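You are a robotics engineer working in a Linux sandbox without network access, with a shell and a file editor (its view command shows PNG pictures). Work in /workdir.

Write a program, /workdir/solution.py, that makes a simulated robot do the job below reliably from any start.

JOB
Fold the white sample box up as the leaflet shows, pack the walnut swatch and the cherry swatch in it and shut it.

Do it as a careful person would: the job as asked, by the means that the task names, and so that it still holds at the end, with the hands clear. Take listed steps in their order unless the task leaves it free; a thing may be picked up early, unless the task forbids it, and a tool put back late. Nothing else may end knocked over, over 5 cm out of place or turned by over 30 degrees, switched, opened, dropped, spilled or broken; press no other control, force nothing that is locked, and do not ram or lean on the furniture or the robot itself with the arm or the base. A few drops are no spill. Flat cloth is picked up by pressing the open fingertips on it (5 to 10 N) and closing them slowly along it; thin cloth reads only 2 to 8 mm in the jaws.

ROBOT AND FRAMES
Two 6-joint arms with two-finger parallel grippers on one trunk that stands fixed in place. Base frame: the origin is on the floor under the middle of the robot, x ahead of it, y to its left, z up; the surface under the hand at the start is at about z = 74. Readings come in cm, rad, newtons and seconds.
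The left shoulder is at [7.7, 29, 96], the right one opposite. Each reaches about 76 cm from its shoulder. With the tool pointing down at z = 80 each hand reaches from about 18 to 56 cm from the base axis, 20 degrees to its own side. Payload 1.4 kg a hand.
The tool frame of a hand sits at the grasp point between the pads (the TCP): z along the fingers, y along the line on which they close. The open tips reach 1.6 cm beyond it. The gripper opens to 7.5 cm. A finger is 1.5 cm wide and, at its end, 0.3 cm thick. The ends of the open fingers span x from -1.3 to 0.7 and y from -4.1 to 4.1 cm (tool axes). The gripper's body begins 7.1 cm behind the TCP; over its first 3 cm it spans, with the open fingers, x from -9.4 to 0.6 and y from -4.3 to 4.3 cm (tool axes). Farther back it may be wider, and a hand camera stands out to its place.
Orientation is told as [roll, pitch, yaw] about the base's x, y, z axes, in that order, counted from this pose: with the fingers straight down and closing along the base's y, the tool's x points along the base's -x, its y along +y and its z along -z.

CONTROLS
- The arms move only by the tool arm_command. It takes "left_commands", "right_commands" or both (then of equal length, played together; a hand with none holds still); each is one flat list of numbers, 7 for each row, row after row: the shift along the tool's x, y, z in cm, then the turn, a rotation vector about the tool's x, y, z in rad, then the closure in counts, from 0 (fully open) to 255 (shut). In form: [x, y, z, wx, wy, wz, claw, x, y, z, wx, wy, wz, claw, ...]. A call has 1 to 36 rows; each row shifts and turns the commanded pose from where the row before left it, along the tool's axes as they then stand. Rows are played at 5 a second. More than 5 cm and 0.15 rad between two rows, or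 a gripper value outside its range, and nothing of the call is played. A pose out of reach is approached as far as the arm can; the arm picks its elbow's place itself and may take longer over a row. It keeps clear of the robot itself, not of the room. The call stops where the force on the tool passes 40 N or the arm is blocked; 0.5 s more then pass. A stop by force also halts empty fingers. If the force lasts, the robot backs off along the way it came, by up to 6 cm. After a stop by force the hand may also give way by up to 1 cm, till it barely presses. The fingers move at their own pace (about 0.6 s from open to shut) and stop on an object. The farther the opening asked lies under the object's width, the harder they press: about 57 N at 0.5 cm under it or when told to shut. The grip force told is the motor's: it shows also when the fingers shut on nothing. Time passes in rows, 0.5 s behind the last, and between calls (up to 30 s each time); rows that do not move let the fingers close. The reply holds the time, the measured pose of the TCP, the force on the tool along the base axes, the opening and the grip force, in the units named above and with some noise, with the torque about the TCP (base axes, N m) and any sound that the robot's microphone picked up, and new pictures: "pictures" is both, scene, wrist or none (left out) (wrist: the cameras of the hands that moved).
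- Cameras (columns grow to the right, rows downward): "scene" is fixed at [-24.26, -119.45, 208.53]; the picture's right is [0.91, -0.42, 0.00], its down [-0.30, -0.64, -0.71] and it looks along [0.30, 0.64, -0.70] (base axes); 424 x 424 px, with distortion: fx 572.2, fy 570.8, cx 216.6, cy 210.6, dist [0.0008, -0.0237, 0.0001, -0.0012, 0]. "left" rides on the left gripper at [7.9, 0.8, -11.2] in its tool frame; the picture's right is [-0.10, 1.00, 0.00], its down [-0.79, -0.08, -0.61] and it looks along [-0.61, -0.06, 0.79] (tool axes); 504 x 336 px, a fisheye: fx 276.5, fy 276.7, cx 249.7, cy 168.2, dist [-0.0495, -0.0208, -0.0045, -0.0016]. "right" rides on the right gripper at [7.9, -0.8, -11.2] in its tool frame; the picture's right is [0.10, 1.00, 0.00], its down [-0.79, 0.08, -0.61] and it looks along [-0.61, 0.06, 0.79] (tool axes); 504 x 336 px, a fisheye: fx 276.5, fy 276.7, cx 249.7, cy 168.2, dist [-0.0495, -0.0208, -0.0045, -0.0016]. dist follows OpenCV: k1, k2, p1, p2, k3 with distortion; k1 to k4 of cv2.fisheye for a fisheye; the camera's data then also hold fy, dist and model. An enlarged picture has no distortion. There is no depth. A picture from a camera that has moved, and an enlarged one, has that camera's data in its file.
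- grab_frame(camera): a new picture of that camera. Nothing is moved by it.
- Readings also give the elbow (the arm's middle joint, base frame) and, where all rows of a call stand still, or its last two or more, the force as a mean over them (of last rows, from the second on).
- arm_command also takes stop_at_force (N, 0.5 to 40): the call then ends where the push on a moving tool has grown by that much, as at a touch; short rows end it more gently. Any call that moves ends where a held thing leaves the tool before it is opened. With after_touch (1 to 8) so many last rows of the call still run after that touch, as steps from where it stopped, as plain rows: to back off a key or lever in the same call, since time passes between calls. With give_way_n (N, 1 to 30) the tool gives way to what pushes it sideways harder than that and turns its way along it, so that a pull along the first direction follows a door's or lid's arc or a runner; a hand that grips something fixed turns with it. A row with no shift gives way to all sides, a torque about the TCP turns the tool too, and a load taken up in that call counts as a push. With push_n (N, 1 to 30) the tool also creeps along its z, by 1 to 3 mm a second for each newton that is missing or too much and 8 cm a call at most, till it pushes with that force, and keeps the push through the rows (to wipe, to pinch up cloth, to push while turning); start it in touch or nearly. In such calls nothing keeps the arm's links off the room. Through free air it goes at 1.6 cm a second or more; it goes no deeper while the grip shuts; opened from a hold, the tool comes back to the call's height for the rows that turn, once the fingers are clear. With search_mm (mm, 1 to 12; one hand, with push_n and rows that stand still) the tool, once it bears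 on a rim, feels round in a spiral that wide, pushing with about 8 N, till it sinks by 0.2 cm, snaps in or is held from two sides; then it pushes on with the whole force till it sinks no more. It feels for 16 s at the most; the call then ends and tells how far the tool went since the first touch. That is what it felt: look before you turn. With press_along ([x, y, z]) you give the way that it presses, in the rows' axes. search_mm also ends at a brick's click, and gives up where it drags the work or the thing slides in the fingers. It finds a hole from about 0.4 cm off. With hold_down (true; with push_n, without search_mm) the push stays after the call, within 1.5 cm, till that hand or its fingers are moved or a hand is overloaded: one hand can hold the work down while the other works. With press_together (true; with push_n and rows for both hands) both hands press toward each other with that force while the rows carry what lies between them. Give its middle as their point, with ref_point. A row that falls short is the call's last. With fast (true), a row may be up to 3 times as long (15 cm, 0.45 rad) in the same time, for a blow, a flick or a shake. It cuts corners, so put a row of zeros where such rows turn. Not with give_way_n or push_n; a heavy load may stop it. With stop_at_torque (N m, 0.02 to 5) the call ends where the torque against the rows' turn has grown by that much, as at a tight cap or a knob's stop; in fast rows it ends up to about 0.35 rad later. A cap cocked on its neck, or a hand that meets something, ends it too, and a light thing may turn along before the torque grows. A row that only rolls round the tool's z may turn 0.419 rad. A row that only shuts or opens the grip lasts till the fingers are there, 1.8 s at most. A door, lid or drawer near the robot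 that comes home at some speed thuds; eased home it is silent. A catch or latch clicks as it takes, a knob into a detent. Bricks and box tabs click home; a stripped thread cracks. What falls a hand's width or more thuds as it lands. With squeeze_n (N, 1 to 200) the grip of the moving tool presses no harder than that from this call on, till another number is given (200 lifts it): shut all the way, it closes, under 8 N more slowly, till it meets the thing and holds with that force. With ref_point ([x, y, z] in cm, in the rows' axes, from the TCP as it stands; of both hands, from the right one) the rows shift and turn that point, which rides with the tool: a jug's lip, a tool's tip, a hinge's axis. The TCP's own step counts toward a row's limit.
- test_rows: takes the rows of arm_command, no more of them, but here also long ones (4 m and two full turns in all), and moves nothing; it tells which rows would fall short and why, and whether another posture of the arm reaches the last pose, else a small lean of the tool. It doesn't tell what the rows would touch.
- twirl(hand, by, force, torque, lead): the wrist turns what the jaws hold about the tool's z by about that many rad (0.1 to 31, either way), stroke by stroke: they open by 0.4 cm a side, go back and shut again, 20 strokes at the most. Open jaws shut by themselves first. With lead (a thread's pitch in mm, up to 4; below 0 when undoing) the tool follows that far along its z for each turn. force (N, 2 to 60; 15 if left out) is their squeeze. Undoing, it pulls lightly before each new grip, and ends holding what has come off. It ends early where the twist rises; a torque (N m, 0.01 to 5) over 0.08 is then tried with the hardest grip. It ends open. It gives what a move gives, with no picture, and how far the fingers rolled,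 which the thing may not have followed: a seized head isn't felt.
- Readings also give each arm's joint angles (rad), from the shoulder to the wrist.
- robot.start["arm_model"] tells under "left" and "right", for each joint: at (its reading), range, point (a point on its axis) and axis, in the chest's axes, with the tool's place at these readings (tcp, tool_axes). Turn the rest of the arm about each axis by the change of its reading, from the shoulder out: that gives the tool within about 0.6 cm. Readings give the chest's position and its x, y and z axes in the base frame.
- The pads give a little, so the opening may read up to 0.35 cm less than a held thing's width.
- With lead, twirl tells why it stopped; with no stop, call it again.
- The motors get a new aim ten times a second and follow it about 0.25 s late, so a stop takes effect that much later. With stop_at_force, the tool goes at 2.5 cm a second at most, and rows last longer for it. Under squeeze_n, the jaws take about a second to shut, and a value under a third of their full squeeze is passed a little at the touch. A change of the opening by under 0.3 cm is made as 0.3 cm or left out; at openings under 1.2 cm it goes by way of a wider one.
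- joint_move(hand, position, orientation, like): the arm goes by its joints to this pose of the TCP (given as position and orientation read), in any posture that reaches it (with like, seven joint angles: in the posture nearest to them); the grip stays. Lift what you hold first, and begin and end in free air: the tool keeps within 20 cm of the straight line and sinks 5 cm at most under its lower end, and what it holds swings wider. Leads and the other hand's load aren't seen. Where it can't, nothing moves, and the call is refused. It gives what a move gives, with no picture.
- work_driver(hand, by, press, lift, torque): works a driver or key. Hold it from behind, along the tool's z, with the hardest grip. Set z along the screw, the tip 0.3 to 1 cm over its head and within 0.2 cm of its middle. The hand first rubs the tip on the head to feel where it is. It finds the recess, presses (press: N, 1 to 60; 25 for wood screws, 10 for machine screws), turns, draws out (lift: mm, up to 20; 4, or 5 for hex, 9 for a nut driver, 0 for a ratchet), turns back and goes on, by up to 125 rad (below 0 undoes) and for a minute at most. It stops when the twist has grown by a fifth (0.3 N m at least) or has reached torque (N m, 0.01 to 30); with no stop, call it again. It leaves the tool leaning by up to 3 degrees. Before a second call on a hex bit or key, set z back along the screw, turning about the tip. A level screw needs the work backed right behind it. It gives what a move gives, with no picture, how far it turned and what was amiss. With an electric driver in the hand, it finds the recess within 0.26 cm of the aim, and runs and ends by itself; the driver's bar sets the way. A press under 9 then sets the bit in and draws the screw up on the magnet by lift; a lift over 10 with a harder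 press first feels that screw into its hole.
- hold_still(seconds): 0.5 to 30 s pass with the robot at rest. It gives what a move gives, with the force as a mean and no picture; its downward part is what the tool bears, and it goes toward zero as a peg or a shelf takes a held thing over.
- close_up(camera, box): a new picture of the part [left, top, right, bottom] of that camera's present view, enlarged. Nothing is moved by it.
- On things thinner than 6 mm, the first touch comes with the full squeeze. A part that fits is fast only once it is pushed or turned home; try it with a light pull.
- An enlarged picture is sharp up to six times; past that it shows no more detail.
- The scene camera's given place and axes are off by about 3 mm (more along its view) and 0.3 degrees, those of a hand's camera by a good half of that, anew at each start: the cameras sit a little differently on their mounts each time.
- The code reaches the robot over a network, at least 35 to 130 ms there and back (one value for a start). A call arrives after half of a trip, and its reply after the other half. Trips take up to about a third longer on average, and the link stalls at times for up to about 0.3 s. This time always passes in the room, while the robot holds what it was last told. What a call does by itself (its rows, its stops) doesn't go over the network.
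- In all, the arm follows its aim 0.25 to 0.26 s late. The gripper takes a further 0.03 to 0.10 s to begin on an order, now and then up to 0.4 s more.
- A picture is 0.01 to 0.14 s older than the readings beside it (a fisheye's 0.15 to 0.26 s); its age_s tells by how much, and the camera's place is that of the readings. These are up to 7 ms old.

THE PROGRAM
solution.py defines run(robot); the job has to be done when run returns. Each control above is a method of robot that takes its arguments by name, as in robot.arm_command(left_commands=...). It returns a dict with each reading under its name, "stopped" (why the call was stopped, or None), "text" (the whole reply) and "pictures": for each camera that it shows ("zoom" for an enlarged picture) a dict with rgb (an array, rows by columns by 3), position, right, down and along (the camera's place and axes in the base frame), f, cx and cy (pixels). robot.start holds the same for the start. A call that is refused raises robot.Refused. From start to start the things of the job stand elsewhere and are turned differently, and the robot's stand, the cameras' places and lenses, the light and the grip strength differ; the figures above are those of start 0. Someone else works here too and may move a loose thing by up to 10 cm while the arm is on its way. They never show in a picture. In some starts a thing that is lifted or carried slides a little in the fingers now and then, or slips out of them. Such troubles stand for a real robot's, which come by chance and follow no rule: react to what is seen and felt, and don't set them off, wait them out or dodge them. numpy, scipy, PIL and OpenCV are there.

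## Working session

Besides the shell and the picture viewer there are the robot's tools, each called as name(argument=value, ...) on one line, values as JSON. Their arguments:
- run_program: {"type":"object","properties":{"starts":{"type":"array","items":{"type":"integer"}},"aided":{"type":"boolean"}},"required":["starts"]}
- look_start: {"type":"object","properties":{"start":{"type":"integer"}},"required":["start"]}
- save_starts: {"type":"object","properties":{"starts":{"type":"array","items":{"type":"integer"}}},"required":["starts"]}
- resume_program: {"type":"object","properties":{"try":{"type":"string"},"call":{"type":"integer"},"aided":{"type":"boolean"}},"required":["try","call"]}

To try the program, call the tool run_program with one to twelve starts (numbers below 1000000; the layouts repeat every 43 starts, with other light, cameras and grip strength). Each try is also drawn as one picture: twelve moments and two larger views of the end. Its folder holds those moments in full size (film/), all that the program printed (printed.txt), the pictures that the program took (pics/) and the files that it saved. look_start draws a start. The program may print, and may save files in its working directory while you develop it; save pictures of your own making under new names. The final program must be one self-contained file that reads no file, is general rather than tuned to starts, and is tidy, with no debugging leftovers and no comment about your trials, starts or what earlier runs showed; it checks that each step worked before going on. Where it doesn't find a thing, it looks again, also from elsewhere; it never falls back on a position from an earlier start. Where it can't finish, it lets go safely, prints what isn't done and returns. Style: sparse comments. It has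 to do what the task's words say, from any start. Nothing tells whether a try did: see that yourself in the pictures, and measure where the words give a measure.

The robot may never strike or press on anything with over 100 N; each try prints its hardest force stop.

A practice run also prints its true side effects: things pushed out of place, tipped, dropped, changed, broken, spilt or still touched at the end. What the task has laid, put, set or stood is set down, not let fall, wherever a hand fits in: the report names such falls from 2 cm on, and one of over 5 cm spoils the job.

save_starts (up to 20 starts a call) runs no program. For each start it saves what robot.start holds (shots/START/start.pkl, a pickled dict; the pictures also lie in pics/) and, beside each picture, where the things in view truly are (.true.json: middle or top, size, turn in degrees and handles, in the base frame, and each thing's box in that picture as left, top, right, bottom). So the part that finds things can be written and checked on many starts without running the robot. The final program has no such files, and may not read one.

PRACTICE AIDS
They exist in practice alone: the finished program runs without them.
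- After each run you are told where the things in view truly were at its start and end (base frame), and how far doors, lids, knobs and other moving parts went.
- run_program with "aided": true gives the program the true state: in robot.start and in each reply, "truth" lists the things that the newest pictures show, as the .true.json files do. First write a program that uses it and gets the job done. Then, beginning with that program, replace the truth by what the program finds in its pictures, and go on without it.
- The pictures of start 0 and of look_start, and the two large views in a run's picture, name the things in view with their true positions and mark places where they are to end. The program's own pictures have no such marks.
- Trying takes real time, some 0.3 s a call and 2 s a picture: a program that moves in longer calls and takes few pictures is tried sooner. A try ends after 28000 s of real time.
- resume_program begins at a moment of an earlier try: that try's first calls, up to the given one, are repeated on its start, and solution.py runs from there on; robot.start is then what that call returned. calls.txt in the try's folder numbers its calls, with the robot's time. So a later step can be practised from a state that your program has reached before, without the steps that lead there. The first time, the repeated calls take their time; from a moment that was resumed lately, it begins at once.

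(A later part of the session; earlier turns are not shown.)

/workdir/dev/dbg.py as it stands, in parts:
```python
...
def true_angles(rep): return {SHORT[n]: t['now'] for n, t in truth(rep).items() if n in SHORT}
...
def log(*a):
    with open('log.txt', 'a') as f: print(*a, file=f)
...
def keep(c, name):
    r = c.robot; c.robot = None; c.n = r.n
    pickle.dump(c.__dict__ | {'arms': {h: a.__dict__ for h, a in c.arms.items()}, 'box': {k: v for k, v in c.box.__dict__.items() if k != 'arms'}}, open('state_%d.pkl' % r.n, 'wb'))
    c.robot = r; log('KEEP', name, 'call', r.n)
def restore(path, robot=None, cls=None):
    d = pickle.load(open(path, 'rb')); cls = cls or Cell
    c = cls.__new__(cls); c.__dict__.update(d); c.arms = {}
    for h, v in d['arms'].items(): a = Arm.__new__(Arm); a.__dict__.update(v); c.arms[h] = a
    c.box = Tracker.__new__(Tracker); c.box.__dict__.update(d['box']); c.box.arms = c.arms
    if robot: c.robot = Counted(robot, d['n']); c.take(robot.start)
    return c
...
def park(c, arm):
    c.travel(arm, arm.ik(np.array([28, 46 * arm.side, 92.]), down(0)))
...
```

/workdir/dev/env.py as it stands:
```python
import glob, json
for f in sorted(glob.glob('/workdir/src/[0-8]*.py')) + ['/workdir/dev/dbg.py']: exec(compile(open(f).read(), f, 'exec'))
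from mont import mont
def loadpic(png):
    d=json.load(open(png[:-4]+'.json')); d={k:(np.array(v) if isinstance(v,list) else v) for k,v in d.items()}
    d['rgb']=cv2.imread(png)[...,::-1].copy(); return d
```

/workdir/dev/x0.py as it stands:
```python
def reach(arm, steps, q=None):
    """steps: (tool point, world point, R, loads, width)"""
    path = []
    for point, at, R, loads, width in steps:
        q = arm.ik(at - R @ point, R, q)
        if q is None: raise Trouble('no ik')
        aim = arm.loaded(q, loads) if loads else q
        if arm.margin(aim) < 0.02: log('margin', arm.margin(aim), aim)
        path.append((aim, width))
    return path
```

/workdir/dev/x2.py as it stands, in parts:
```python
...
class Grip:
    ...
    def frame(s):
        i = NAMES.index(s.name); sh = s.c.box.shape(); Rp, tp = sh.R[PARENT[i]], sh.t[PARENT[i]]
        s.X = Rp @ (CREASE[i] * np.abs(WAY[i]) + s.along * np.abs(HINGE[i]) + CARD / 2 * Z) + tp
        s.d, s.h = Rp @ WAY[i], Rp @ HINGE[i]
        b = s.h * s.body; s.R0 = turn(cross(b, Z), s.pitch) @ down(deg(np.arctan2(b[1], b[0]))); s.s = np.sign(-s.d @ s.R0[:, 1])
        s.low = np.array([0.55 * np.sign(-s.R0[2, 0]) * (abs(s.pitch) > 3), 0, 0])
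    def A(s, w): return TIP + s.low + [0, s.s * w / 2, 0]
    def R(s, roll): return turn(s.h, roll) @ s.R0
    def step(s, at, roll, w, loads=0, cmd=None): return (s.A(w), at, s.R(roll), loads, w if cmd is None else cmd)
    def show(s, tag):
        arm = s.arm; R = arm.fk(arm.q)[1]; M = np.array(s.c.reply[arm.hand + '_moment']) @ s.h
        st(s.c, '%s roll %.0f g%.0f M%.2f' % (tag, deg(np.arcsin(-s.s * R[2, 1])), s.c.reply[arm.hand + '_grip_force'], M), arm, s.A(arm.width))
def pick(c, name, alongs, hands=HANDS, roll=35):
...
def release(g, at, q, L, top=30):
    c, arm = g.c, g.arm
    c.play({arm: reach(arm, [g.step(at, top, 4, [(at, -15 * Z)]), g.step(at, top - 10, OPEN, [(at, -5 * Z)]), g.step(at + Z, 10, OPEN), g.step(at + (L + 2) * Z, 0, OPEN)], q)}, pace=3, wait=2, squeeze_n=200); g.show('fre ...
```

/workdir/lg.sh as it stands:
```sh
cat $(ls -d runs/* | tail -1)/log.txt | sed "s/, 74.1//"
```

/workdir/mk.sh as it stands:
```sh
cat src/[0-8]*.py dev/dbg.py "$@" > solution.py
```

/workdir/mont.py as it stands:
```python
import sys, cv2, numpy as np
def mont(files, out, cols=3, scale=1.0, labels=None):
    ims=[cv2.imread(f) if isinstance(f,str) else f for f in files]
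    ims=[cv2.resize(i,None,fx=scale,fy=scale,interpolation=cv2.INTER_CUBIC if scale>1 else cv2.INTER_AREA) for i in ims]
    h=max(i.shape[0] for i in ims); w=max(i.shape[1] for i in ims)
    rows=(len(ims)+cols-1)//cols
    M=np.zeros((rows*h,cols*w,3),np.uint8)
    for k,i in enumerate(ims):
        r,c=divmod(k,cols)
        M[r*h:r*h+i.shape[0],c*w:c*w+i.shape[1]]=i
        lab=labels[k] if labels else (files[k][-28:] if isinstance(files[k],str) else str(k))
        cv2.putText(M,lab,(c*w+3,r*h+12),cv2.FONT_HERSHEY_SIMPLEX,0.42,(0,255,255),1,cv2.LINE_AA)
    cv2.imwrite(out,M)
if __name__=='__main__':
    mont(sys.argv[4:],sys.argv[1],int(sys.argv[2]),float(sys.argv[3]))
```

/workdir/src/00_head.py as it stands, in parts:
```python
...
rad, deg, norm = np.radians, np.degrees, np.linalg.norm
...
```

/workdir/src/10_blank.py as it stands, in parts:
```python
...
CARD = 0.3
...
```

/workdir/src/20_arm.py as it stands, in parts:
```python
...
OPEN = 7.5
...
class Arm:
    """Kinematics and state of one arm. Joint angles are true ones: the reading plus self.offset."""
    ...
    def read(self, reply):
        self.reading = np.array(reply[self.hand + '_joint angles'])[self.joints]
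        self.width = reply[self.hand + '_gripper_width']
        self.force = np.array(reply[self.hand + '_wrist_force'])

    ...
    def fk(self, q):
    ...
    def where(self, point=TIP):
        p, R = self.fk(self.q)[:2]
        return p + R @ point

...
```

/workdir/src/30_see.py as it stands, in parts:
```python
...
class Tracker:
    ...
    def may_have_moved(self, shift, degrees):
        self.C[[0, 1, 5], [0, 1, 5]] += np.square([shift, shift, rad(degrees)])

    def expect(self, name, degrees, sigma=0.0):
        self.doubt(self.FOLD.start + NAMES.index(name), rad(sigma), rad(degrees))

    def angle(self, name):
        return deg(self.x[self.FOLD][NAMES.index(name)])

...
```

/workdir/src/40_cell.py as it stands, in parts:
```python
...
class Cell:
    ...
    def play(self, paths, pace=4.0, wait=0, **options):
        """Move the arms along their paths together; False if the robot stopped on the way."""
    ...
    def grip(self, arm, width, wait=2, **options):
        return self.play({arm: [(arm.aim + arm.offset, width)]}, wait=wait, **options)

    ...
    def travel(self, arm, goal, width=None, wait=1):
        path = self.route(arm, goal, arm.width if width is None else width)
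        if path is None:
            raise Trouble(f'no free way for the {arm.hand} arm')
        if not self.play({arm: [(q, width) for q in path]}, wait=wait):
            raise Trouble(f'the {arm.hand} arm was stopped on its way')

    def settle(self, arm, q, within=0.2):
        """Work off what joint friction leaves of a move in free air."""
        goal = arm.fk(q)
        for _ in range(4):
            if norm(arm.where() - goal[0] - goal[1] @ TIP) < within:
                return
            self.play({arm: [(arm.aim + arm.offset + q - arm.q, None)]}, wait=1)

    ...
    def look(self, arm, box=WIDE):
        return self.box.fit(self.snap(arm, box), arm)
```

resume_program(try="026_start11", call=66, aided=true)

```text
start 11: the program ran to its end; ended at 557 s after 75 calls; force stops 0; side effects: none; picture: runs/027_start11/film.png
truly, at the start (base frame, cm): white sample box middle [41.9, 12.7, 74.1], turned -3.0 degrees; walnut swatch middle [37.3, -25.7, 74.8], turned -38.0 degrees; white sample box inside top [41.9, 12.9, 74.3], turned -3.0 degrees; cherry swatch middle [58.8, -20.7, 74.8], turned 63.0 degrees; white sample box left side middle [29.9, 13.2, 74.1], turned to 0.0 degrees (shut 90.0, open 0.0); white sample box left front ear middle [29.5, 2.5, 74.1], turned to -0.0 degrees (shut 90.0, open 0.0); white sample box left back ear middle [30.4, 23.7, 74.1], turned to 0.0 degrees (shut 90.0, open 0.0); white sample box front wall middle [41.5, 2.2, 74.1], turned to -0.0 degrees (shut 90.0, open 0.0); white sample box back wall middle [42.4, 23.2, 74.1], turned to -0.0 degrees (shut 90.0, open 0.0); white sample box wall top middle [41.3, -0.5, 74.1], turned to -0.0 degrees (shut 90.0, open 0.0); white sample box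 inner wall middle [41.2, -3.2, 74.1], turned to 0.0 degrees (shut 90.0, open 0.0); white sample box left lid wing middle [31.9, 34.0, 74.1], turned to 0.0 degrees (shut 90.0, open 0.0); white sample box right side middle [53.9, 12.1, 74.1], turned to 0.0 degrees (shut 90.0, open 0.0); white sample box lid middle [42.8, 33.2, 74.1], turned to 0.0 degrees (shut 90.0, open 0.0); white sample box right front ear middle [53.4, 1.4, 74.1], turned to -0.0 degrees (shut 90.0, open 0.0); white sample box right back ear middle [54.4, 22.6, 74.1], turned to 0.0 degrees (shut 90.0, open 0.0)
truly, at the end (base frame, cm): white sample box middle [42.8, 12.6, 74.1], turned -2.0 degrees; walnut swatch middle [37.3, -25.7, 74.8], turned -38.0 degrees; white sample box inside top [42.8, 12.7, 74.3], turned -2.0 degrees; cherry swatch middle [58.8, -20.7, 74.8], turned 63.0 degrees; white sample box left side middle [32.8, 12.9, 76.5], turned to 81.1 degrees (shut 90.0, open 0.0); white sample box left back ear middle [33.1, 23.3, 76.5], turned to -0.6 degrees (shut 90.0, open 0.0); white sample box left front ear middle [32.5, 2.1, 76.5], turned to -0.5 degrees (shut 90.0, open 0.0); white sample box back wall middle [43.1, 23.1, 74.2], turned to 0.1 degrees (shut 90.0, open 0.0); white sample box front wall middle [42.5, 2.0, 74.2], turned to 0.2 degrees (shut 90.0, open 0.0); white sample box wall top middle [42.5, -0.6, 74.2], turned to -0.1 degrees (shut 90.0, open 0.0); white sample box inner wall middle [42.4, -3.3, 74.2], turned to -0.0 degrees (shut 90.0, open 0.0); white sample box left lid wing middle [32.4, 33.7, 74.2], turned to 0.1 degrees (shut 90.0, open 0.0); white sample box right side middle [54.9, 12.2, 74.2], turned to 0.2 degrees (shut 90.0, open 0.0); white sample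 box lid middle [43.4, 33.1, 74.2], turned to -0.1 degrees (shut 90.0, open 0.0); white sample box right back ear middle [55.1, 22.7, 74.2], turned to 0.2 degrees (shut 90.0, open 0.0); white sample box right front ear middle [54.5, 1.5, 74.2], turned to 0.4 degrees (shut 90.0, open 0.0)
truly, parts that move: white sample box left side turns from 90 (shut) to 0 (open) degrees: 0 at the start, 0 to 138.7 on the way, 81.1 at the end; white sample box left front ear turns from 90 (shut) to 0 (open) degrees: -0 at the start, -8.8 to 0.2 on the way, -0.5 at the end; white sample box left back ear turns from 90 (shut) to 0 (open) degrees: 0 at the start, -8.8 to 0.2 on the way, -0.6 at the end; white sample box front wall turns from 90 (shut) to 0 (open) degrees: -0 at the start, -0 to 0.5 on the way, 0.2 at the end; white sample box back wall turns from 90 (shut) to 0 (open) degrees: -0 at the start, -0 to 0.2 on the way, 0.1 at the end; white sample box wall top turns from 90 (shut) to 0 (open) degrees: -0 at the start, -0.1 to -0 on the way, -0.1 at the end; white sample box inner wall turns from 90 (shut) to 0 (open) degrees: 0 at the start, 0 to 0 on the way, -0 at the end; white sample box left lid wing turns from 90 (shut) to 0 (open) degrees: 0 at the start, 0 to 0.2 on the way, 0.1 at the end
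```

```bash
cd /workdir; sh lg.sh | grep -E "held|free|later|!!|KEEP"
```

```text
#73 held 0 roll 30 g4 M-0.20 l [-5.8 -0.   0.4] w3.01 F[ 0  0 24] NS=137 NFE=-5 NBE=-5 (43.3, 12.8, -1.0, 0)
#74 free roll 0 g0 M0.03 l [-5.4 -0.   6.7] w7.50 F[ 2 -1  0] NS=76 (43.3, 12.8, -1.0, 0)
#81 held 0 roll 31 g4 M-0.21 l [-5.8 -0.2  0.4] w3.01 F[-2  1 25] NS=138 NFE=-7 NBE=-7 (43.2, 12.8, -1.0, 0)
#82 free roll 1 g0 M-0.02 l [-5.5 -0.3  6.8] w7.50 F[ 1 -1  0] NS=78 (43.2, 12.8, -1.0, 0)
#89 held 0 roll 31 g3 M-0.19 l [-5.9 -0.3  0.4] w2.98 F[-3  1 24] NS=137 NFE=-5 NBE=-5 (43.1, 12.7, -2.0, 0)
#90 free roll 0 g0 M0.03 l [-5.5 -0.5  6.9] w7.50 F[ 1  0 -1] NS=79 (43.1, 12.7, -2.0, 0)
#98 held 0.3 roll 31 g1 M-0.15 l [-5.9 -0.1  0.5] w2.98 F[-3  1 25] NS=136 NFE=-3 NBE=-3 (43.1, 12.7, -2.0, 0)
#99 free roll 0 g0 M0.01 l [-5.5 -0.1  6.8] w7.50 F[ 1 -1 -1] NS=79 (43.1, 12.7, -2.0, 0)
#107 held 1 roll 31 g1 M-0.02 l [-6.  -0.1  0.4] w2.90 F[ 2  0 25] NS=136 NFE=-4 NBE=-4 (43.0, 12.7, -2.0, 0)
#108 free roll 0 g0 M-0.01 l [-5.6 -0.4  7. ] w7.50 F[ 1  0 -1] NS=80 (43.0, 12.7, -2.0, 0)
#116 held 1 roll 30 g0 M-0.10 l [-5.9 -0.4  0.5] w2.94 F[ 0  0 25] NS=136 NFE=-2 NBE=-2 (43.0, 12.7, -2.0, 0)
#117 free roll 0 g0 M-0.03 l [-5.6 -0.7  6.9] w7.46 F[ 1  0 -1] NS=80 (43.0, 12.7, -2.0, 0)
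#127 held 3 roll 31 g2 M-0.10 l [-5.9 -0.2  0.5] w2.98 F[-2  0 25] NS=138 NFE=-7 NBE=-7 (42.9, 12.6, -2.0, 0)
#128 free roll 1 g0 M0.01 l [-5.4 -0.6  6.7] w7.50 F[ 1 -1  0] NS=81 (42.9, 12.6, -2.0, 0)
#138 held 3 roll 31 g1 M-0.09 l [-6.  -0.1  0.5] w2.90 F[-1  1 25] NS=137 NFE=-6 NBE=-6 (42.8, 12.6, -2.0, 0)
#139 free roll 1 g0 M-0.01 l [-5.7 -0.2  6.8] w7.50 F[ 1 -1  1] NS=81 (42.8, 12.6, -2.0, 0)
#141 later  NS=81 (42.8, 12.6, -2.0, 0)
KEEP x call 141
```

```bash
cd /workdir
cat runs/022_start11/log.txt | cut -c1-130; cat runs/021_start11/log.txt | cut -c1-130 | head -30; python3 - <<'E'
exec(open('dev/env.py').read())
import pickle
s=pickle.load(open('shots/11/start.pkl','rb'))
a=Arm(s,'left'); print(a.range, a.point, a.axis, a.home)
E
```

```text
look 0.9862385321100917
#18 down roll -2 g0 M-0.90 l [-7.8 -0.1  0.3] w7.50 F[ 0  1 22]  (41.9, 12.7, 74.1, -3.0, 0)
   !! stopped in row 1 (left hand): the force on the tool passed its limit at 40 N (the readings are from after the stop); the com
#19 shut roll -3 g0 M0.00 l [-8.   0.2  0.3] w6.32 F[1 1 1]  (42.4, 12.8, 74.2, -3.0, 0)
#20 up roll 35 g0 M-0.38 l [-8.7 -0.   0.4] w4.51 F[ 0  0 23]  (42.2, 12.7, 74.1, -3.0, 0)
#21 open roll -0 g0 M0.02 l [-8.1  0.   0.8] w7.49 F[ 1  0 -1]  (42.2, 12.7, 74.1, -3.0, 0)
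  seen 0.98 -0.4 [41.88 12.08]
#26 down roll -2 g1 M-0.97 l [-7.7 -0.3  0.2] w7.49 F[-1  1 25]  (42.2, 12.7, 74.1, -3.0, 0)
#27 shut roll -2 g15 M-0.87 l [-7.9 -0.3  0.2] w6.64 F[ 0  0 26]  (42.2, 12.7, 74.1, -3.0, 0)
#28 up roll 34 g0 M-0.37 l [-8.  -0.3  0.6] w4.94 F[ 1  1 23] NS=6 (42.1, 12.7, 74.1, -3.0, 0)
#29 open roll -1 g0 M0.02 l [-7.8 -0.1  1.1] w7.50 F[1 0 0] NS=6 (42.0, 12.6, 74.1, -3.0, 0)
  seen 0.99 5.7 [41.7  12.01]
#35 down roll -2 g0 M-0.97 l [-7.8 -0.3  0.2] w7.50 F[ 0  0 24] NS=6 (42.0, 12.6, 74.1, -3.0, 0)
#36 shut roll -2 g10 M-0.90 l [-8.  -0.3  0.2] w6.54 F[-1  1 25] NS=6 (41.9, 12.6, 74.1, -3.0, 0)
#37 up roll 36 g2 M-0.46 l [-8.6 -0.3  0.5] w5.44 F[ 0  1 21] NS=49 (42.2, 12.6, 74.1, -3.0, 0)
#38 open roll -1 g0 M0.01 l [-8. -0.  1.] w7.47 F[ 0 -1 -1] NS=22 (42.4, 12.6, 74.1, -2.0, 0)
  seen 0.98 22.9 [41.94 11.91]
#42 down roll -1 g0 M-0.97 l [-7.9 -0.4  0.2] w7.46 F[-1  1 26] NS=22 (42.4, 12.6, 74.1, -2.0, 0)
#43 shut roll -2 g12 M-0.81 l [-8.  -0.4  0.2] w6.21 F[ 0  1 25] NS=22 (42.3, 12.6, 74.1, -2.0, 0)
   !! stopped in row 5 (left hand): the force on the tool passed its limit at 40 N (the readings are from after the stop); the com
#44 up roll 37 g0 M0.05 l [-8.9  0.1  1. ] w4.64 F[-1  0  0] NS=35 (43.0, 12.6, 74.1, -2.0, 0)
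#45 open roll -3 g0 M0.05 l [-7.3 -0.5  0.4] w7.46 F[ 0  0 -1] NS=35 (43.1, 12.6, 74.1, -2.0, 0)
  seen 0.93 35.9 [42.7  11.92]
#50 down roll -3 g0 M1.06 l [-6.8 -0.9  0.2] w7.39 F[ 5 -1 31] NS=35 (43.1, 12.6, 74.1, -2.0, 0)
   !! stopped in row 1 (left hand): the force on the tool passed its limit at 40 N (the readings are from after the stop); the com
#51 shut roll -2 g0 M-0.02 l [-7.7 -0.4  0.2] w6.34 F[0 2 2] NS=35 (42.9, 12.8, 74.1, -2.0, 0)
#52 up roll 36 g0 M-0.31 l [-8.2 -0.3  0.4] w3.49 F[-1  2 23] NS=100 (42.8, 12.7, 74.1, -2.0, 0)
#53 open roll -1 g0 M0.03 l [-8.   0.   0.6] w7.49 F[-1  0 -1] NS=50 (42.8, 12.7, 74.1, -2.0, 0)
  seen 0.96 49.9 [42.54 11.99]
#55 later  NS=50 (42.8, 12.7, 74.1, -2.0, 0)
KEEP side call 55
#15 table l [ 1.8 36.8 -0. ] w7.47 F[-2 -1 20]  (41.9, 12.7, 74.1, -3.0, 0)
#16 squeeze 4 g5.5 l [ 1.8 36.9  0. ] w7.26 F[-1 -1 20]  (41.9, 12.7, 74.1, -3.0, 0)
#17 squeeze 6 g4.8 l [ 1.8 36.9  0. ] w7.26 F[ 0 -1 19]  (41.9, 12.7, 74.1, -3.0, 0)
#18 squeeze 8 g5.0 l [ 1.8 36.9  0. ] w7.26 F[-1  0 20]  (41.9, 12.7, 74.1, -3.0, 0)
#19 squeeze 11 g6.5 l [ 1.9 36.9  0. ] w6.98 F[ 0  0 19]  (41.9, 12.7, 74.1, -3.0, 0)
#20 squeeze 14 g7.6 l [ 1.9 36.8  0. ] w6.14 F[ 1  0 19]  (41.9, 12.7, 74.1, -3.0, 0)
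#21 squeeze 18 g6.7 l [ 1.9 37.   0. ] w4.94 F[ 0 -1 19]  (41.9, 12.7, 74.1, -3.0, 0)
#23 drag 4 l [ 1.6 37.  -0.1] w7.50 F[ 2  0 16]  (41.9, 12.7, 74.1, -3.0, 0)
#24 drag 7 l [ 1.6 36.9 -0.1] w7.50 F[ 4  0 15]  (41.9, 12.7, 74.1, -3.0, 0)
   !! stopped in row 2 (left hand): the arm was blocked (hand on something outside); the commanded pose is now the measured one
#25 drag 10 l [ 2.2 37.2 -0. ] w7.49 F[3 1 0]  (41.9, 12.7, 74.1, -3.0, 0)
   !! stopped in row 12 (left hand): the arm was blocked (hand on something outside); the commanded pose is now the measured one
#26 drag 13 l [ 1.8 37.  -0. ] w7.49 F[2 0 3]  (41.9, 12.7, 74.1, -3.0, 0)
   !! stopped in row 14 (left hand): the arm was blocked (hand on something outside); the commanded pose is now the measured one
#27 drag 17 l [ 0.9 36.9 -0.1] w7.50 F[ 0 -1  5]  (41.9, 12.7, 74.1, -3.0, 0)
#30 card l [-0.3 -0.3  0.4] w7.49 F[-1  0 21]  (41.9, 12.7, 74.1, -3.0, 0)
#31 squeeze 4 g5.1 l [ 0.4 -0.3  0.4] w5.42 F[ 1 -1 19]  (41.7, 12.6, 74.1, -3.0, 0)
#33 drag 4 l [-0.8 -0.3  0.5] w7.49 F[ 3  0 16]  (41.8, 12.7, 74.1, -3.0, 0)
#34 drag 7 l [-0.8 -0.3  0.5] w7.50 F[ 5  1 15]  (41.8, 12.7, 74.1, -3.0, 0)
#35 drag 10 l [-1.4 -0.3  0.5] w7.50 F[ 7  0 15]  (41.4, 12.7, 74.1, -3.0, 0)
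#36 drag 13 l [-3.9 -0.3  0.8] w7.50 F[ 7 -2 18]  (39.0, 12.9, 74.1, -4.0, 0)
#37 drag 17 l [-9.   0.1  1.6] w7.49 F[ 7 -5 28]  (34.4, 13.8, 74.1, -6.0, 0)
[[-2.58  3.02]
 [-1.54  2.06]
 [ 0.03  3.05]
 [-1.54  1.54]
 [ 0.03  3.11]
 [-2.06  2.06]] [[  6.01  30.01  91.9 ]
 [  7.72  28.97  95.99]
 [ 14.11  25.07 121.31]
 [ 35.58  11.98 123.27]
 [ 38.98   9.91 115.88]
 [ 35.63  11.97 112.34]] [[ 0.    0.   -1.  ]
 [ 0.52  0.85  0.  ]
 [ 0.52  0.85  0.  ]
 [ 0.52  0.85  0.  ]
 [ 0.85 -0.52  0.  ]
 [-0.01 -0.    1.  ]] [0.55 0.29 1.45 1.4  1.58 0.55]
```

```bash
cd /workdir && cat >> dev/x2.py <<'E'
LEN = {'side': 4.72, 'wing': 3.9, 'tuck': 3.87, 'front ear': 5.82, 'back ear': 5.48}
def length(name): return next(v for k, v in LEN.items() if name.endswith(k))
def bite(g, a=1.2, S=10, P=14, B=4, top=40, pace=4, look=True, fast=False):
    c, arm = g.c, g.arm; L = length(g.name); g.frame(); th = rad(c.box.angle(g.name))
    a = min(a, OPEN - L * np.cos(th) - 0.7); w = min(OPEN, a + L * np.cos(th) + 0.9); high = (L * np.sin(th) + 1.5) * Z
    q = reach(arm, [g.step(g.X - a * g.d + high, -2.5, w)])[0][0]
    c.travel(arm, q, w, wait=2)
    if look: c.box.may_have_moved(0.3, 1); log('look %.2f' % c.look(arm)); g.frame()
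    at = g.X - a * g.d + CARD / 2 * Z
    q = reach(arm, [g.step(at + 0.8 * Z, -2.5, w)], q)[0][0]
    c.play({arm: [(q, w)]}, wait=1); c.settle(arm, q)
    loads = lambda at, w, b: [(at, -P * Z), (at + w * g.d, -b * Z)]
    c.play({arm: reach(arm, [g.step(at, -2.5, w), g.step(at, -2.5, w, loads(at, w, B))], q)}, pace=2); g.show('down')
    c.grip(arm, 0, wait=1, squeeze_n=S); g.show('shut')
    w0 = arm.width + 0.1; at = arm.where(g.A(w0)); at[2] = g.X[2] + CARD / 2
    a0 = (g.X - at) @ g.d; hgt = L * np.sin(th); steps = []
    for phi in np.linspace(0, top, 6)[1:]:
        psi = np.arcsin(min(0.9, (hgt + a0 * np.sin(rad(phi))) / L)); w = min(w0, a0 * np.cos(rad(phi)) + L * np.cos(psi))
        steps.append(g.step(at, phi, w, [(at, -(P + 4) * Z), (at + w * g.d, 4 * Z)], 0))
    c.play({arm: reach(arm, steps, q)}, pace=pace); g.show('up')
    release(g, at, q, L * np.sin(rad(0.55 * true_angles(c.reply).get(g.name, 90))), top)
    c.box.expect(g.name, true_angles(c.reply).get(g.name, 20), 2)
E
python3 - <<'E'
s=open('dev/x2.py').read()
s=s.replace("[g.step(at, top, 4, [(at, -15 * Z)]), g.step(at, top - 10, OPEN, [(at, -5 * Z)]),","[g.step(at, top, max(4, min(OPEN, arm.width + 1.5)), [(at, -10 * Z)]), g.step(at, top - 10, OPEN, [(at, -3 * Z)]),")
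open('dev/x2.py','w').write(s)
E
cat > dev/e15.py <<'E'
def run(robot):
    c = restore('/workdir/runs/016_start11/state_12.pkl', robot)
    park(c, c.arms['right'])
    for name, alongs, kw in (('near side', (-3, 0, 3), dict()), ('near wing', (19, 22), dict(S=7, P=12)), ('far side', (0, 3, 6), dict(S=14, P=18, B=6)),
                     ('tuck', (-4, 0), dict(a=0.6)), ('far wing', (19, 22), dict(a=2.2))):
        g = pick(c, name, alongs, ['left'], 40); log(kw)
        bite(g, **kw)
    keep(c, 'bitten')
E
sh mk.sh dev/x0.py dev/x2.py dev/e15.py;  python3 - 016_start11/state_12.pkl < dev/dry.py; cat /tmp/dry/log.txt | grep -v "^#"
```

```text
37
lines;
pick near side left 1 -28 3 1.13
{}
look 0.00
pick near wing left -1 0 19 1.05
{'S': 7, 'P': 12}
look 0.00
pick far side left 1 0 3 3.47
{'S': 14, 'P': 18, 'B': 6}
look 0.00
pick tuck left 1 0 -4 7.28
{'a': 0.6}
look 0.00
pick far wing left 1 0 19 5.15
{'a': 2.2}
look 0.00
KEEP bitten call 48
```

resume_program(try="016_start11", call=12, aided=true)

```text
start 11: the program ran to its end; ended at 126 s after 43 calls; force stops 0; side effects: none; picture: runs/028_start11/film.png
truly, at the start (base frame, cm): white sample box middle [41.9, 12.7, 74.1], turned -3.0 degrees; walnut swatch middle [37.3, -25.7, 74.8], turned -38.0 degrees; white sample box inside top [41.9, 12.9, 74.3], turned -3.0 degrees; cherry swatch middle [58.8, -20.7, 74.8], turned 63.0 degrees; white sample box left side middle [29.9, 13.2, 74.1], turned to 0.0 degrees (shut 90.0, open 0.0); white sample box left front ear middle [29.5, 2.5, 74.1], turned to -0.0 degrees (shut 90.0, open 0.0); white sample box left back ear middle [30.4, 23.7, 74.1], turned to 0.0 degrees (shut 90.0, open 0.0); white sample box front wall middle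 [41.5, 2.2, 74.1], turned to -0.0 degrees (shut 90.0, open 0.0); white sample box back wall middle [42.4, 23.2, 74.1], turned to -0.0 degrees (shut 90.0, open 0.0); white sample box wall top middle [41.3, -0.5, 74.1], turned to -0.0 degrees (shut 90.0, open 0.0); white sample box inner wall middle [41.2, -3.2, 74.1], turned to 0.0 degrees (shut 90.0, open 0.0); white sample box left lid wing middle [31.9, 34.0, 74.1], turned to 0.0 degrees (shut 90.0, open 0.0); white sample box right side middle [53.9, 12.1, 74.1], turned to 0.0 degrees (shut 90.0, open 0.0); white sample box lid middle [42.8, 33.2, 74.1], turned to 0.0 degrees (shut 90.0, open 0.0); white sample box right front ear middle [53.4, 1.4, 74.1], turned to -0.0 degrees (shut 90.0, open 0.0); white sample box right back ear middle [54.4, 22.6, 74.1], turned to 0.0 degrees (shut 90.0, open 0.0)
truly, at the end (base frame, cm): white sample box middle [42.0, 13.0, 74.2], turned -3.0 degrees; walnut swatch middle [37.3, -25.7, 74.8], turned -38.0 degrees; white sample box inside top [42.0, 13.1, 74.3], turned -3.0 degrees; cherry swatch middle [58.8, -20.7, 74.8], turned 63.0 degrees; white sample box right lid wing middle [54.1, 33.2, 74.2], turned to 0.3 degrees (shut 90.0, open 0.0); white sample box right back ear middle [54.5, 22.8, 74.6], turned to 0.1 degrees (shut 90.0, open 0.0); white sample box lid middle [43.1, 33.5, 74.1], turned to 0.0 degrees (shut 90.0, open 0.0); white sample box back wall middle [42.6, 23.5, 74.2], turned to -0.0 degrees (shut 90.0, open 0.0); white sample box lid flap middle [43.6, 43.0, 74.4], turned to 8.5 degrees (shut 90.0, open 0.0); white sample box right side middle [54.0, 12.3, 74.6], turned to 9.9 degrees (shut 90.0, open 0.0); leaflet middle [75.8, 30.8, 87.3], turned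 -84.0 degrees; white sample box left lid wing middle [32.1, 34.3, 74.2], turned to 0.2 degrees (shut 90.0, open 0.0); white sample box left back ear middle [30.6, 24.0, 74.2], turned to 0.4 degrees (shut 90.0, open 0.0); white sample box right front ear middle [53.4, 1.6, 74.6], turned to 0.0 degrees (shut 90.0, open 0.0); white sample box left side middle [30.0, 13.6, 74.2], turned to 0.2 degrees (shut 90.0, open 0.0); white sample box front wall middle [41.5, 2.4, 74.2], turned to 0.1 degrees (shut 90.0, open 0.0)
truly, parts that move: white sample box left side turns from 90 (shut) to 0 (open) degrees: 0 at the start, 0 to 0.2 on the way, 0.2 at the end; white sample box left front ear turns from 90 (shut) to 0 (open) degrees: -0 at the start, -0 to 0.2 on the way, 0.2 at the end; white sample box left back ear turns from 90 (shut) to 0 (open) degrees: 0 at the start, 0 to 0.4 on the way, 0.4 at the end; white sample box front wall turns from 90 (shut) to 0 (open) degrees: -0 at the start, -0 to 0.2 on the way, 0.1 at the end; white sample box back wall turns from 90 (shut) to 0 (open) degrees: -0 at the start, -0.1 to 0.2 on the way, -0 at the end; white sample box wall top turns from 90 (shut) to 0 (open) degrees: -0 at the start, -0 to -0 on the way, -0 at the end; white sample box inner wall turns from 90 (shut) to 0 (open) degrees: 0 at the start, 0 to 0 on the way, -0 at the end; white sample box left lid wing turns from 90 (shut) to 0 (open) degrees: 0 at the start, 0 to 0.3 on the way, 0.2 at the end
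```

```bash
cd /workdir; sh lg.sh
```

```text
pick near side left 1 -28 3 1.13
{}
look 0.98
#18 down roll -2 g0 M-0.11 l [-8.6  3.2  0.3] w6.91 F[ 0  0 18]  (41.9, 12.7, -3.0, 0)
#19 shut roll -3 g7 M-0.20 l [-9.1  3.1  0.3] w5.62 F[ 1  1 19]  (41.6, 12.7, -3.0, 0)
#20 up roll 39 g0 M-0.06 l [-9.4  3.2  0.5] w3.47 F[ 1 -1 10]  (41.4, 12.8, -3.0, 0)
#21 free roll 0 g0 M0.01 l [-9.1  3.   2.2] w7.49 F[ 1 -1  0]  (41.4, 12.7, -3.0, 0)
pick near wing left -1 0 19 1.08
{'S': 7, 'P': 12}
look 0.94
#27 down roll -2 g0 M-0.54 l [-8.4 18.8  0.1] w5.97 F[ 0 -2 15]  (41.4, 12.7, 74.2, -3.0, 0)
#28 shut roll -3 g10 M-0.31 l [-8.5 18.9  0.2] w4.67 F[ 0  0 15]  (41.3, 12.7, 74.2, -3.0, 0)
#29 up roll 39 g0 M-0.07 l [-8.8 18.8  0.3] w3.06 F[-2  1 11]  (41.2, 12.7, 74.2, -2.0, 0)
#30 free roll 1 g0 M-0.02 l [-8.6 18.8  2.1] w7.50 F[1 0 0]  (41.2, 12.7, 74.2, -2.0, 0)
pick far side left 1 0 3 3.77
{'S': 14, 'P': 18, 'B': 6}
look 0.91
#36 down roll -2 g0 M0.73 l [8.8 2.8 0.5] w6.75 F[-3 -1 24]  (41.2, 12.7, -2.0, 0)
#37 shut roll -2 g15 M-0.70 l [9.3 2.8 0.5] w5.63 F[ 0  0 24]  (41.7, 12.7, -2.0, 0)
#38 up roll 40 g0 M-0.27 l [9.4 2.7 0.6] w4.34 F[-3  0 20] FS=10 (41.8, 12.7, -2.0, 0)
#39 free roll 1 g0 M0.01 l [9.5 2.6 3.1] w7.49 F[-3  1  0] FS=10 (41.8, 12.6, -2.0, 0)
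pick tuck left 1 0 -4 7.45
{'a': 0.6}
look 0.97
#44 down roll -2 g0 M-0.54 l [-3.5 27.6  0.3] w5.47 F[ 1  1 18] FS=10 (41.8, 12.6, 74.2, -2.0, 0)
#45 shut roll -3 g12 M-0.38 l [-3.6 27.9  0.3] w4.29 F[ 1  1 17] FS=10 (41.8, 12.8, 74.2, -2.0, 0)
#46 up roll 38 g0 M-0.10 l [-3.6 28.   0.4] w2.02 F[ 1 -3 14] tuck=8 FS=10 (41.8, 12.9, 74.2, -3.0, 0)
#47 free roll 1 g0 M-0.03 l [-3.4 27.8  2.8] w7.46 F[-1  0  0] tuck=8 FS=10 (41.8, 13.0, 74.2, -3.0, 0)
pick far wing left 1 0 19 5.39
{'a': 2.2}
look 0.88
#52 down roll -2 g0 M0.43 l [ 7.  18.8  0.3] w7.12 F[-4  0 18] tuck=8 FS=10 (41.8, 13.0, 74.2, -3.0, 0)
#53 shut roll -2 g9 M-0.49 l [ 7.5 18.8  0.2] w6.03 F[ 2  0 19] tuck=8 FS=10 (42.0, 13.0, 74.2, -3.0, 0)
#54 up roll 39 g0 M0.07 l [ 7.5 18.8  0.4] w4.03 F[ 1  0 12] tuck=8 FS=10 (42.1, 13.0, 74.2, -3.0, 0)
#55 free roll 0 g0 M-0.02 l [ 7.5 18.7  2.6] w7.46 F[-2  0  0] tuck=8 FS=10 (42.0, 13.0, 74.2, -3.0, 0)
KEEP bitten call 55
```

```bash
cd /workdir
cat >> dev/x2.py <<'E'
def bite(g, S=30, P=14, B=4, top=40, end=0.4, look=True, lead=0.6):
    c, arm = g.c, g.arm; L = length(g.name); g.frame(); th = rad(c.box.angle(g.name))
    a = min(2.6, OPEN - L * np.cos(th) - 0.5); w = min(OPEN, a + L * np.cos(th) + 0.5); high = (L * np.sin(th) + 1.5) * Z
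    q = reach(arm, [g.step(g.X - a * g.d + high, -2.5, w)])[0][0]
    c.travel(arm, q, w, wait=2)
    if look: c.box.may_have_moved(0.3, 1); log('look %.2f' % c.look(arm)); g.frame()
    at = lambda a: g.X - a * g.d + CARD / 2 * Z
    q = reach(arm, [g.step(at(a) + 0.8 * Z, -2.5, w)], q)[0][0]
    c.play({arm: [(q, w)]}, wait=1); c.settle(arm, q)
    loads = lambda at, w, b: [(at, -P * Z), (at + w * g.d, -b * Z)]
    c.play({arm: reach(arm, [g.step(at(a), -2.5, w), g.step(at(a), -2.5, w, loads(at(a), w, B))], q)}, pace=2); g.show('down')
    a1 = a - lead; w1 = a1 + L * np.cos(th); hgt = L * np.sin(th)
    steps = [g.step(at(a), -2.5, w - 0.5, loads(at(a), w, B))] + [g.step(at(a1), -2.5, w1, loads(at(a1), w1, B))] * 2
    for f in np.linspace(0, 1, 7)[1:]:
        phi = f * top; a0 = a1 + f * (end - a1)
        psi = np.arcsin(min(0.9, (hgt + a0 * np.sin(rad(phi))) / L)); w = a0 * np.cos(rad(phi)) + L * np.cos(psi)
        steps.append(g.step(at(a0), phi, w, [(at(a0), -(P + 4) * Z), (at(a0) + w * g.d, 4 * Z)]))
    c.play({arm: reach(arm, steps, q)}, pace=5, squeeze_n=S); g.show('up')
    release(g, at(end), q, L * np.sin(rad(0.55 * true_angles(c.reply).get(g.name, 90))), top)
    c.box.expect(g.name, true_angles(c.reply).get(g.name, 20), 2)
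E
cat > dev/e15.py <<'E'
def run(robot):
    c = restore('/workdir/runs/016_start11/state_12.pkl', robot)
    park(c, c.arms['right'])
    for name, alongs, kw in (('near side', (-3, 0, 3), dict(top=35)), ('near wing', (19, 22), dict(P=10)), ('far side', (0, 3, 6), dict(P=18)),
                     ('tuck', (-4, 0), dict(S=200)), ('far wing', (19, 22), dict())):
        g = pick(c, name, alongs, ['left'], kw.get('top', 40) - 3); log(kw)
        bite(g, **kw)
    keep(c, 'bitten')
E
sh mk.sh dev/x0.py dev/x2.py dev/e15.py;  python3 - 016_start11/state_12.pkl < dev/dry.py; cat /tmp/dry/log.txt | grep -v "^#"
```

```text
32
lines;
pick near side left -1 0 0 1.47
{'top': 35}
look 0.00
pick near wing left 1 0 19 1.76
{'P': 10}
look 0.00
pick far side left 1 0 3 3.47
{'P': 18}
look 0.00
pick tuck left 1 0 -4 7.28
{'S': 200}
look 0.00
pick far wing left 1 0 19 5.15
{}
look 0.00
KEEP bitten call 43
```

resume_program(try="016_start11", call=12, aided=true)

```text
start 11: the program ran to its end; ended at 110 s after 45 calls; force stops 1, the hardest at 40 N; side effects: none; picture: runs/029_start11/film.png
truly, at the start (base frame, cm): white sample box middle [41.9, 12.7, 74.1], turned -3.0 degrees; walnut swatch middle [37.3, -25.7, 74.8], turned -38.0 degrees; white sample box inside top [41.9, 12.9, 74.3], turned -3.0 degrees; cherry swatch middle [58.8, -20.7, 74.8], turned 63.0 degrees; white sample box left side middle [29.9, 13.2, 74.1], turned to 0.0 degrees (shut 90.0, open 0.0); white sample box left front ear middle [29.5, 2.5, 74.1], turned to -0.0 degrees (shut 90.0, open 0.0); white sample box left back ear middle [30.4, 23.7, 74.1], turned to 0.0 degrees (shut 90.0, open 0.0); white sample box front wall middle [41.5, 2.2, 74.1], turned to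 -0.0 degrees (shut 90.0, open 0.0); white sample box back wall middle [42.4, 23.2, 74.1], turned to -0.0 degrees (shut 90.0, open 0.0); white sample box wall top middle [41.3, -0.5, 74.1], turned to -0.0 degrees (shut 90.0, open 0.0); white sample box inner wall middle [41.2, -3.2, 74.1], turned to 0.0 degrees (shut 90.0, open 0.0); white sample box left lid wing middle [31.9, 34.0, 74.1], turned to 0.0 degrees (shut 90.0, open 0.0); white sample box right side middle [53.9, 12.1, 74.1], turned to 0.0 degrees (shut 90.0, open 0.0); white sample box lid middle [42.8, 33.2, 74.1], turned to 0.0 degrees (shut 90.0, open 0.0); white sample box right front ear middle [53.4, 1.4, 74.1], turned to -0.0 degrees (shut 90.0, open 0.0); white sample box right back ear middle [54.4, 22.6, 74.1], turned to 0.0 degrees (shut 90.0, open 0.0)
truly, at the end (base frame, cm): white sample box middle [43.2, 12.7, 74.2], turned -3.0 degrees; walnut swatch middle [37.3, -25.7, 74.8], turned -38.0 degrees; white sample box inside top [43.2, 12.8, 74.3], turned -3.0 degrees; cherry swatch middle [58.8, -20.7, 74.8], turned 63.0 degrees; white sample box right lid wing middle [55.3, 32.9, 74.2], turned to 0.7 degrees (shut 90.0, open 0.0); white sample box right back ear middle [55.7, 22.5, 74.2], turned to 0.3 degrees (shut 90.0, open 0.0); white sample box lid middle [44.3, 33.2, 74.1], turned to 0.0 degrees (shut 90.0, open 0.0); white sample box back wall middle [43.8, 23.2, 74.2], turned to -0.0 degrees (shut 90.0, open 0.0); white sample box lid flap middle [44.8, 42.7, 74.2], turned to 0.2 degrees (shut 90.0, open 0.0); white sample box right side middle [55.2, 12.0, 74.2], turned to 0.2 degrees (shut 90.0, open 0.0); leaflet middle [75.8, 30.8, 87.3], turned -84.0 degrees; white sample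 box left lid wing middle [33.3, 34.1, 74.2], turned to 0.6 degrees (shut 90.0, open 0.0); white sample box left back ear middle [31.8, 23.8, 74.2], turned to 0.3 degrees (shut 90.0, open 0.0); white sample box right front ear middle [54.6, 1.3, 74.2], turned to 0.2 degrees (shut 90.0, open 0.0); white sample box left side middle [31.2, 13.3, 74.2], turned to 1.0 degrees (shut 90.0, open 0.0); white sample box front wall middle [42.6, 2.2, 74.2], turned to 0.2 degrees (shut 90.0, open 0.0)
truly, parts that move: white sample box left side turns from 90 (shut) to 0 (open) degrees: 0 at the start, 0 to 1.4 on the way, 1 at the end; white sample box left front ear turns from 90 (shut) to 0 (open) degrees: -0 at the start, -0 to -0 on the way, 0 at the end; white sample box left back ear turns from 90 (shut) to 0 (open) degrees: 0 at the start, 0 to 0.3 on the way, 0.3 at the end; white sample box front wall turns from 90 (shut) to 0 (open) degrees: -0 at the start, -0 to 0.3 on the way, 0.2 at the end; white sample box back wall turns from 90 (shut) to 0 (open) degrees: -0 at the start, -0.3 to 0.1 on the way, -0 at the end; white sample box wall top turns from 90 (shut) to 0 (open) degrees: -0 at the start, -0 to -0 on the way, -0 at the end; white sample box inner wall turns from 90 (shut) to 0 (open) degrees: 0 at the start, 0 to 0 on the way, -0 at the end; white sample box left lid wing turns from 90 (shut) to 0 (open) degrees: 0 at the start, 0 to 0.6 on the way, 0.6 at the end
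```

```bash
cd /workdir; sh lg.sh
```

```text
pick near side left -1 0 0 1.47
{'top': 35}
look 0.99
#18 down roll -2 g0 M-0.58 l [-7.7 -0.2  0.3] w7.50 F[ 0  0 17]  (41.9, 12.7, -3.0, 0)
   !! stopped in row 4 (left hand): the force on the tool passed its limit at 40 N (the readings are from after the stop); the commanded pose is now the measured one
#19 up roll -2 g0 M0.01 l [-8.2 -0.1  0.3] w6.14 F[0 0 0]  (42.1, 12.7, -3.0, 0)
#20 free roll 1 g0 M0.02 l [-9.5 -0.1  1.8] w7.50 F[ 2 -1  0]  (42.2, 12.8, -3.0, 0)
pick near wing left 1 0 19 1.85
{'P': 10}
look 1.00
#27 down roll -2 g0 M-0.65 l [-6.5 19.1  0.3] w7.18 F[-1  0 18]  (42.2, 12.8, 74.2, -3.0, 0)
#28 up roll 38 g0 M-0.15 l [-7.7 19.   0.5] w4.19 F[ 1  1 13]  (42.2, 12.8, 74.2, -3.0, 0)
#29 free roll 1 g0 M-0.01 l [-8.9 18.9  1.6] w7.50 F[ 1  0 -1]  (42.1, 12.8, 74.2, -3.0, 0)
pick far side left 1 0 3 3.52
{'P': 18}
look 0.84
#35 down roll -2 g0 M0.76 l [7.5 2.6 0.5] w7.44 F[-5  1 22]  (42.1, 12.8, 74.2, -3.0, 0)
#36 up roll 39 g0 M-0.50 l [8.6 2.6 0.6] w5.10 F[-5  0 24]  (42.2, 12.7, -3.0, 0)
#37 free roll 0 g0 M0.04 l [9.4 2.6 2.3] w7.50 F[-3  1  0]  (42.5, 12.7, 74.2, -3.0, 0)
pick tuck left 1 0 -4 7.20
{'S': 200}
look 0.90
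#45 down roll -2 g0 M0.17 l [-4.  25.7  0.4] w6.86 F[-2 -3 22]  (42.5, 12.7, 74.2, -3.0, 0)
#46 up roll 38 g0 M-0.27 l [-3.9 26.8  0.5] w4.35 F[ 0 -4 18]  (42.6, 12.6, 74.2, -3.0, 0)
#47 free roll -0 g0 M0.00 l [-3.9 27.7  1.9] w7.50 F[-1  0  0]  (42.6, 12.6, 74.2, -3.0, 0)
pick far wing left 1 0 19 5.06
{}
look 0.95
#55 down roll -2 g0 M0.59 l [ 6.9 18.8  0.4] w6.96 F[-3 -1 18]  (42.6, 12.6, 74.2, -3.0, 0)
#56 up roll 38 g0 M-0.55 l [ 8.1 18.8  0.5] w4.37 F[-9 -2 25]  (42.7, 12.6, 74.2, -3.0, 0)
#57 free roll -0 g0 M0.01 l [ 9.  18.8  2.1] w7.47 F[-1  1  0]  (43.2, 12.7, 74.2, -3.0, 0)
KEEP bitten call 57
```

```bash
cd /workdir
cat >> dev/x2.py <<'E'
def slow(g, a=1.5, S=14, P=18, B=4, top=36, step=4, mode=0):
    c, arm = g.c, g.arm; L = length(g.name); g.frame(); th = rad(c.box.angle(g.name))
    w = min(OPEN, a + L * np.cos(th) + 0.8); high = (L * np.sin(th) + 1.5) * Z
    q = reach(arm, [g.step(g.X - a * g.d + high, -2.5, w)])[0][0]
    c.travel(arm, q, w, wait=2)
    c.box.may_have_moved(0.3, 1); log('look %.2f' % c.look(arm)); g.frame()
    at = g.X - a * g.d + CARD / 2 * Z
    q = reach(arm, [g.step(at + 0.8 * Z, -2.5, w)], q)[0][0]
    c.play({arm: [(q, w)]}, wait=1); c.settle(arm, q)
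    loads = lambda at, w, b: [(at, -P * Z), (at + w * g.d, -b * Z)]
    c.play({arm: reach(arm, [g.step(at, -2.5, w), g.step(at, -2.5, w, loads(at, w, B))], q)}, pace=2); g.show('down')
    c.grip(arm, 0, wait=1, squeeze_n=S); g.show('shut')
    w0 = arm.width + 0.1; at = arm.where(g.A(w0)); at[2] = g.X[2] + CARD / 2
    a0 = (g.X - at) @ g.d; hgt = L * np.sin(th)
    for phi in np.arange(0, top + 1, step):
        psi = np.arcsin(min(0.9, (hgt + a0 * np.sin(rad(phi))) / L)); w = min(w0, a0 * np.cos(rad(phi)) + L * np.cos(psi))
        c.play({arm: reach(arm, [g.step(at, phi, w, [(at, -(P + 4) * Z), (at + w * g.d, 4 * Z)], 0 if mode == 0 else arm.width - 0.4)], q)}, pace=4)
        t = true_angles(c.reply).get(g.name, -9); R = arm.fk(arm.q)[1]; A, Bp = arm.where(g.A(arm.width)), arm.where(g.A(-arm.width))
        log('  %2d roll %.1f th %.1f w %.2f g %.1f M %.2f Fz %.0f Fd %.0f a %.2f zA %.2f zB %.2f edge %.2f' % (phi, deg(np.arcsin(-g.s * R[2, 1])), t, arm.width, c.reply[arm.hand + '_grip_force'], np.array(c.reply[arm.hand + '_moment']) @ g.h, arm.force[2], arm.force @ g.d, (g.X - A) @ g.d, A[2] - c.table, Bp[2] - c.table, L * np.sin(rad(t))))
        if phi > 10 and t < 0.5 * phi: break
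    release(g, at, q, L * np.sin(rad(0.55 * true_angles(c.reply).get(g.name, 90))), phi)
    c.box.expect(g.name, true_angles(c.reply).get(g.name, 20), 2)
E
cat > dev/e15.py <<'E'
def run(robot):
    c = restore('/workdir/runs/016_start11/state_12.pkl', robot)
    park(c, c.arms['right'])
    for name, alongs, kw in (('near side', (-3, 0, 3), dict()), ('near wing', (19, 22), dict(mode=1)), ('tuck', (-4, 0), dict(S=18, P=22, a=0.7))):
        g = pick(c, name, alongs, ['left'], 33); log(kw)
        slow(g, **kw)
    keep(c, 'bitten')
E
sh mk.sh dev/x0.py dev/x2.py dev/e15.py;  python3 - 016_start11/state_12.pkl < dev/dry.py; cat /tmp/dry/log.txt | tail -5
```

```text
32
lines;
   4 roll -0.3 th 0.0 w 0.00 g 0.0 M 0.02 Fz -1 Fd -0 a -0.18 zA -3.76 zB -3.76 edge 0.00
   8 roll 2.2 th 0.0 w 0.00 g 0.0 M 0.02 Fz -1 Fd -0 a 0.31 zA -3.80 zB -3.80 edge 0.00
  12 roll 4.8 th 0.0 w 0.00 g 0.0 M 0.02 Fz -1 Fd -0 a 0.77 zA -3.89 zB -3.89 edge 0.00
#43 free roll 0 g0 M0.02 l [-5.3 30.   2.3] w7.50 F[ 0  0 -1]  (41.9, 12.7, 74.1, -3.0, 0)
KEEP bitten call 43
```

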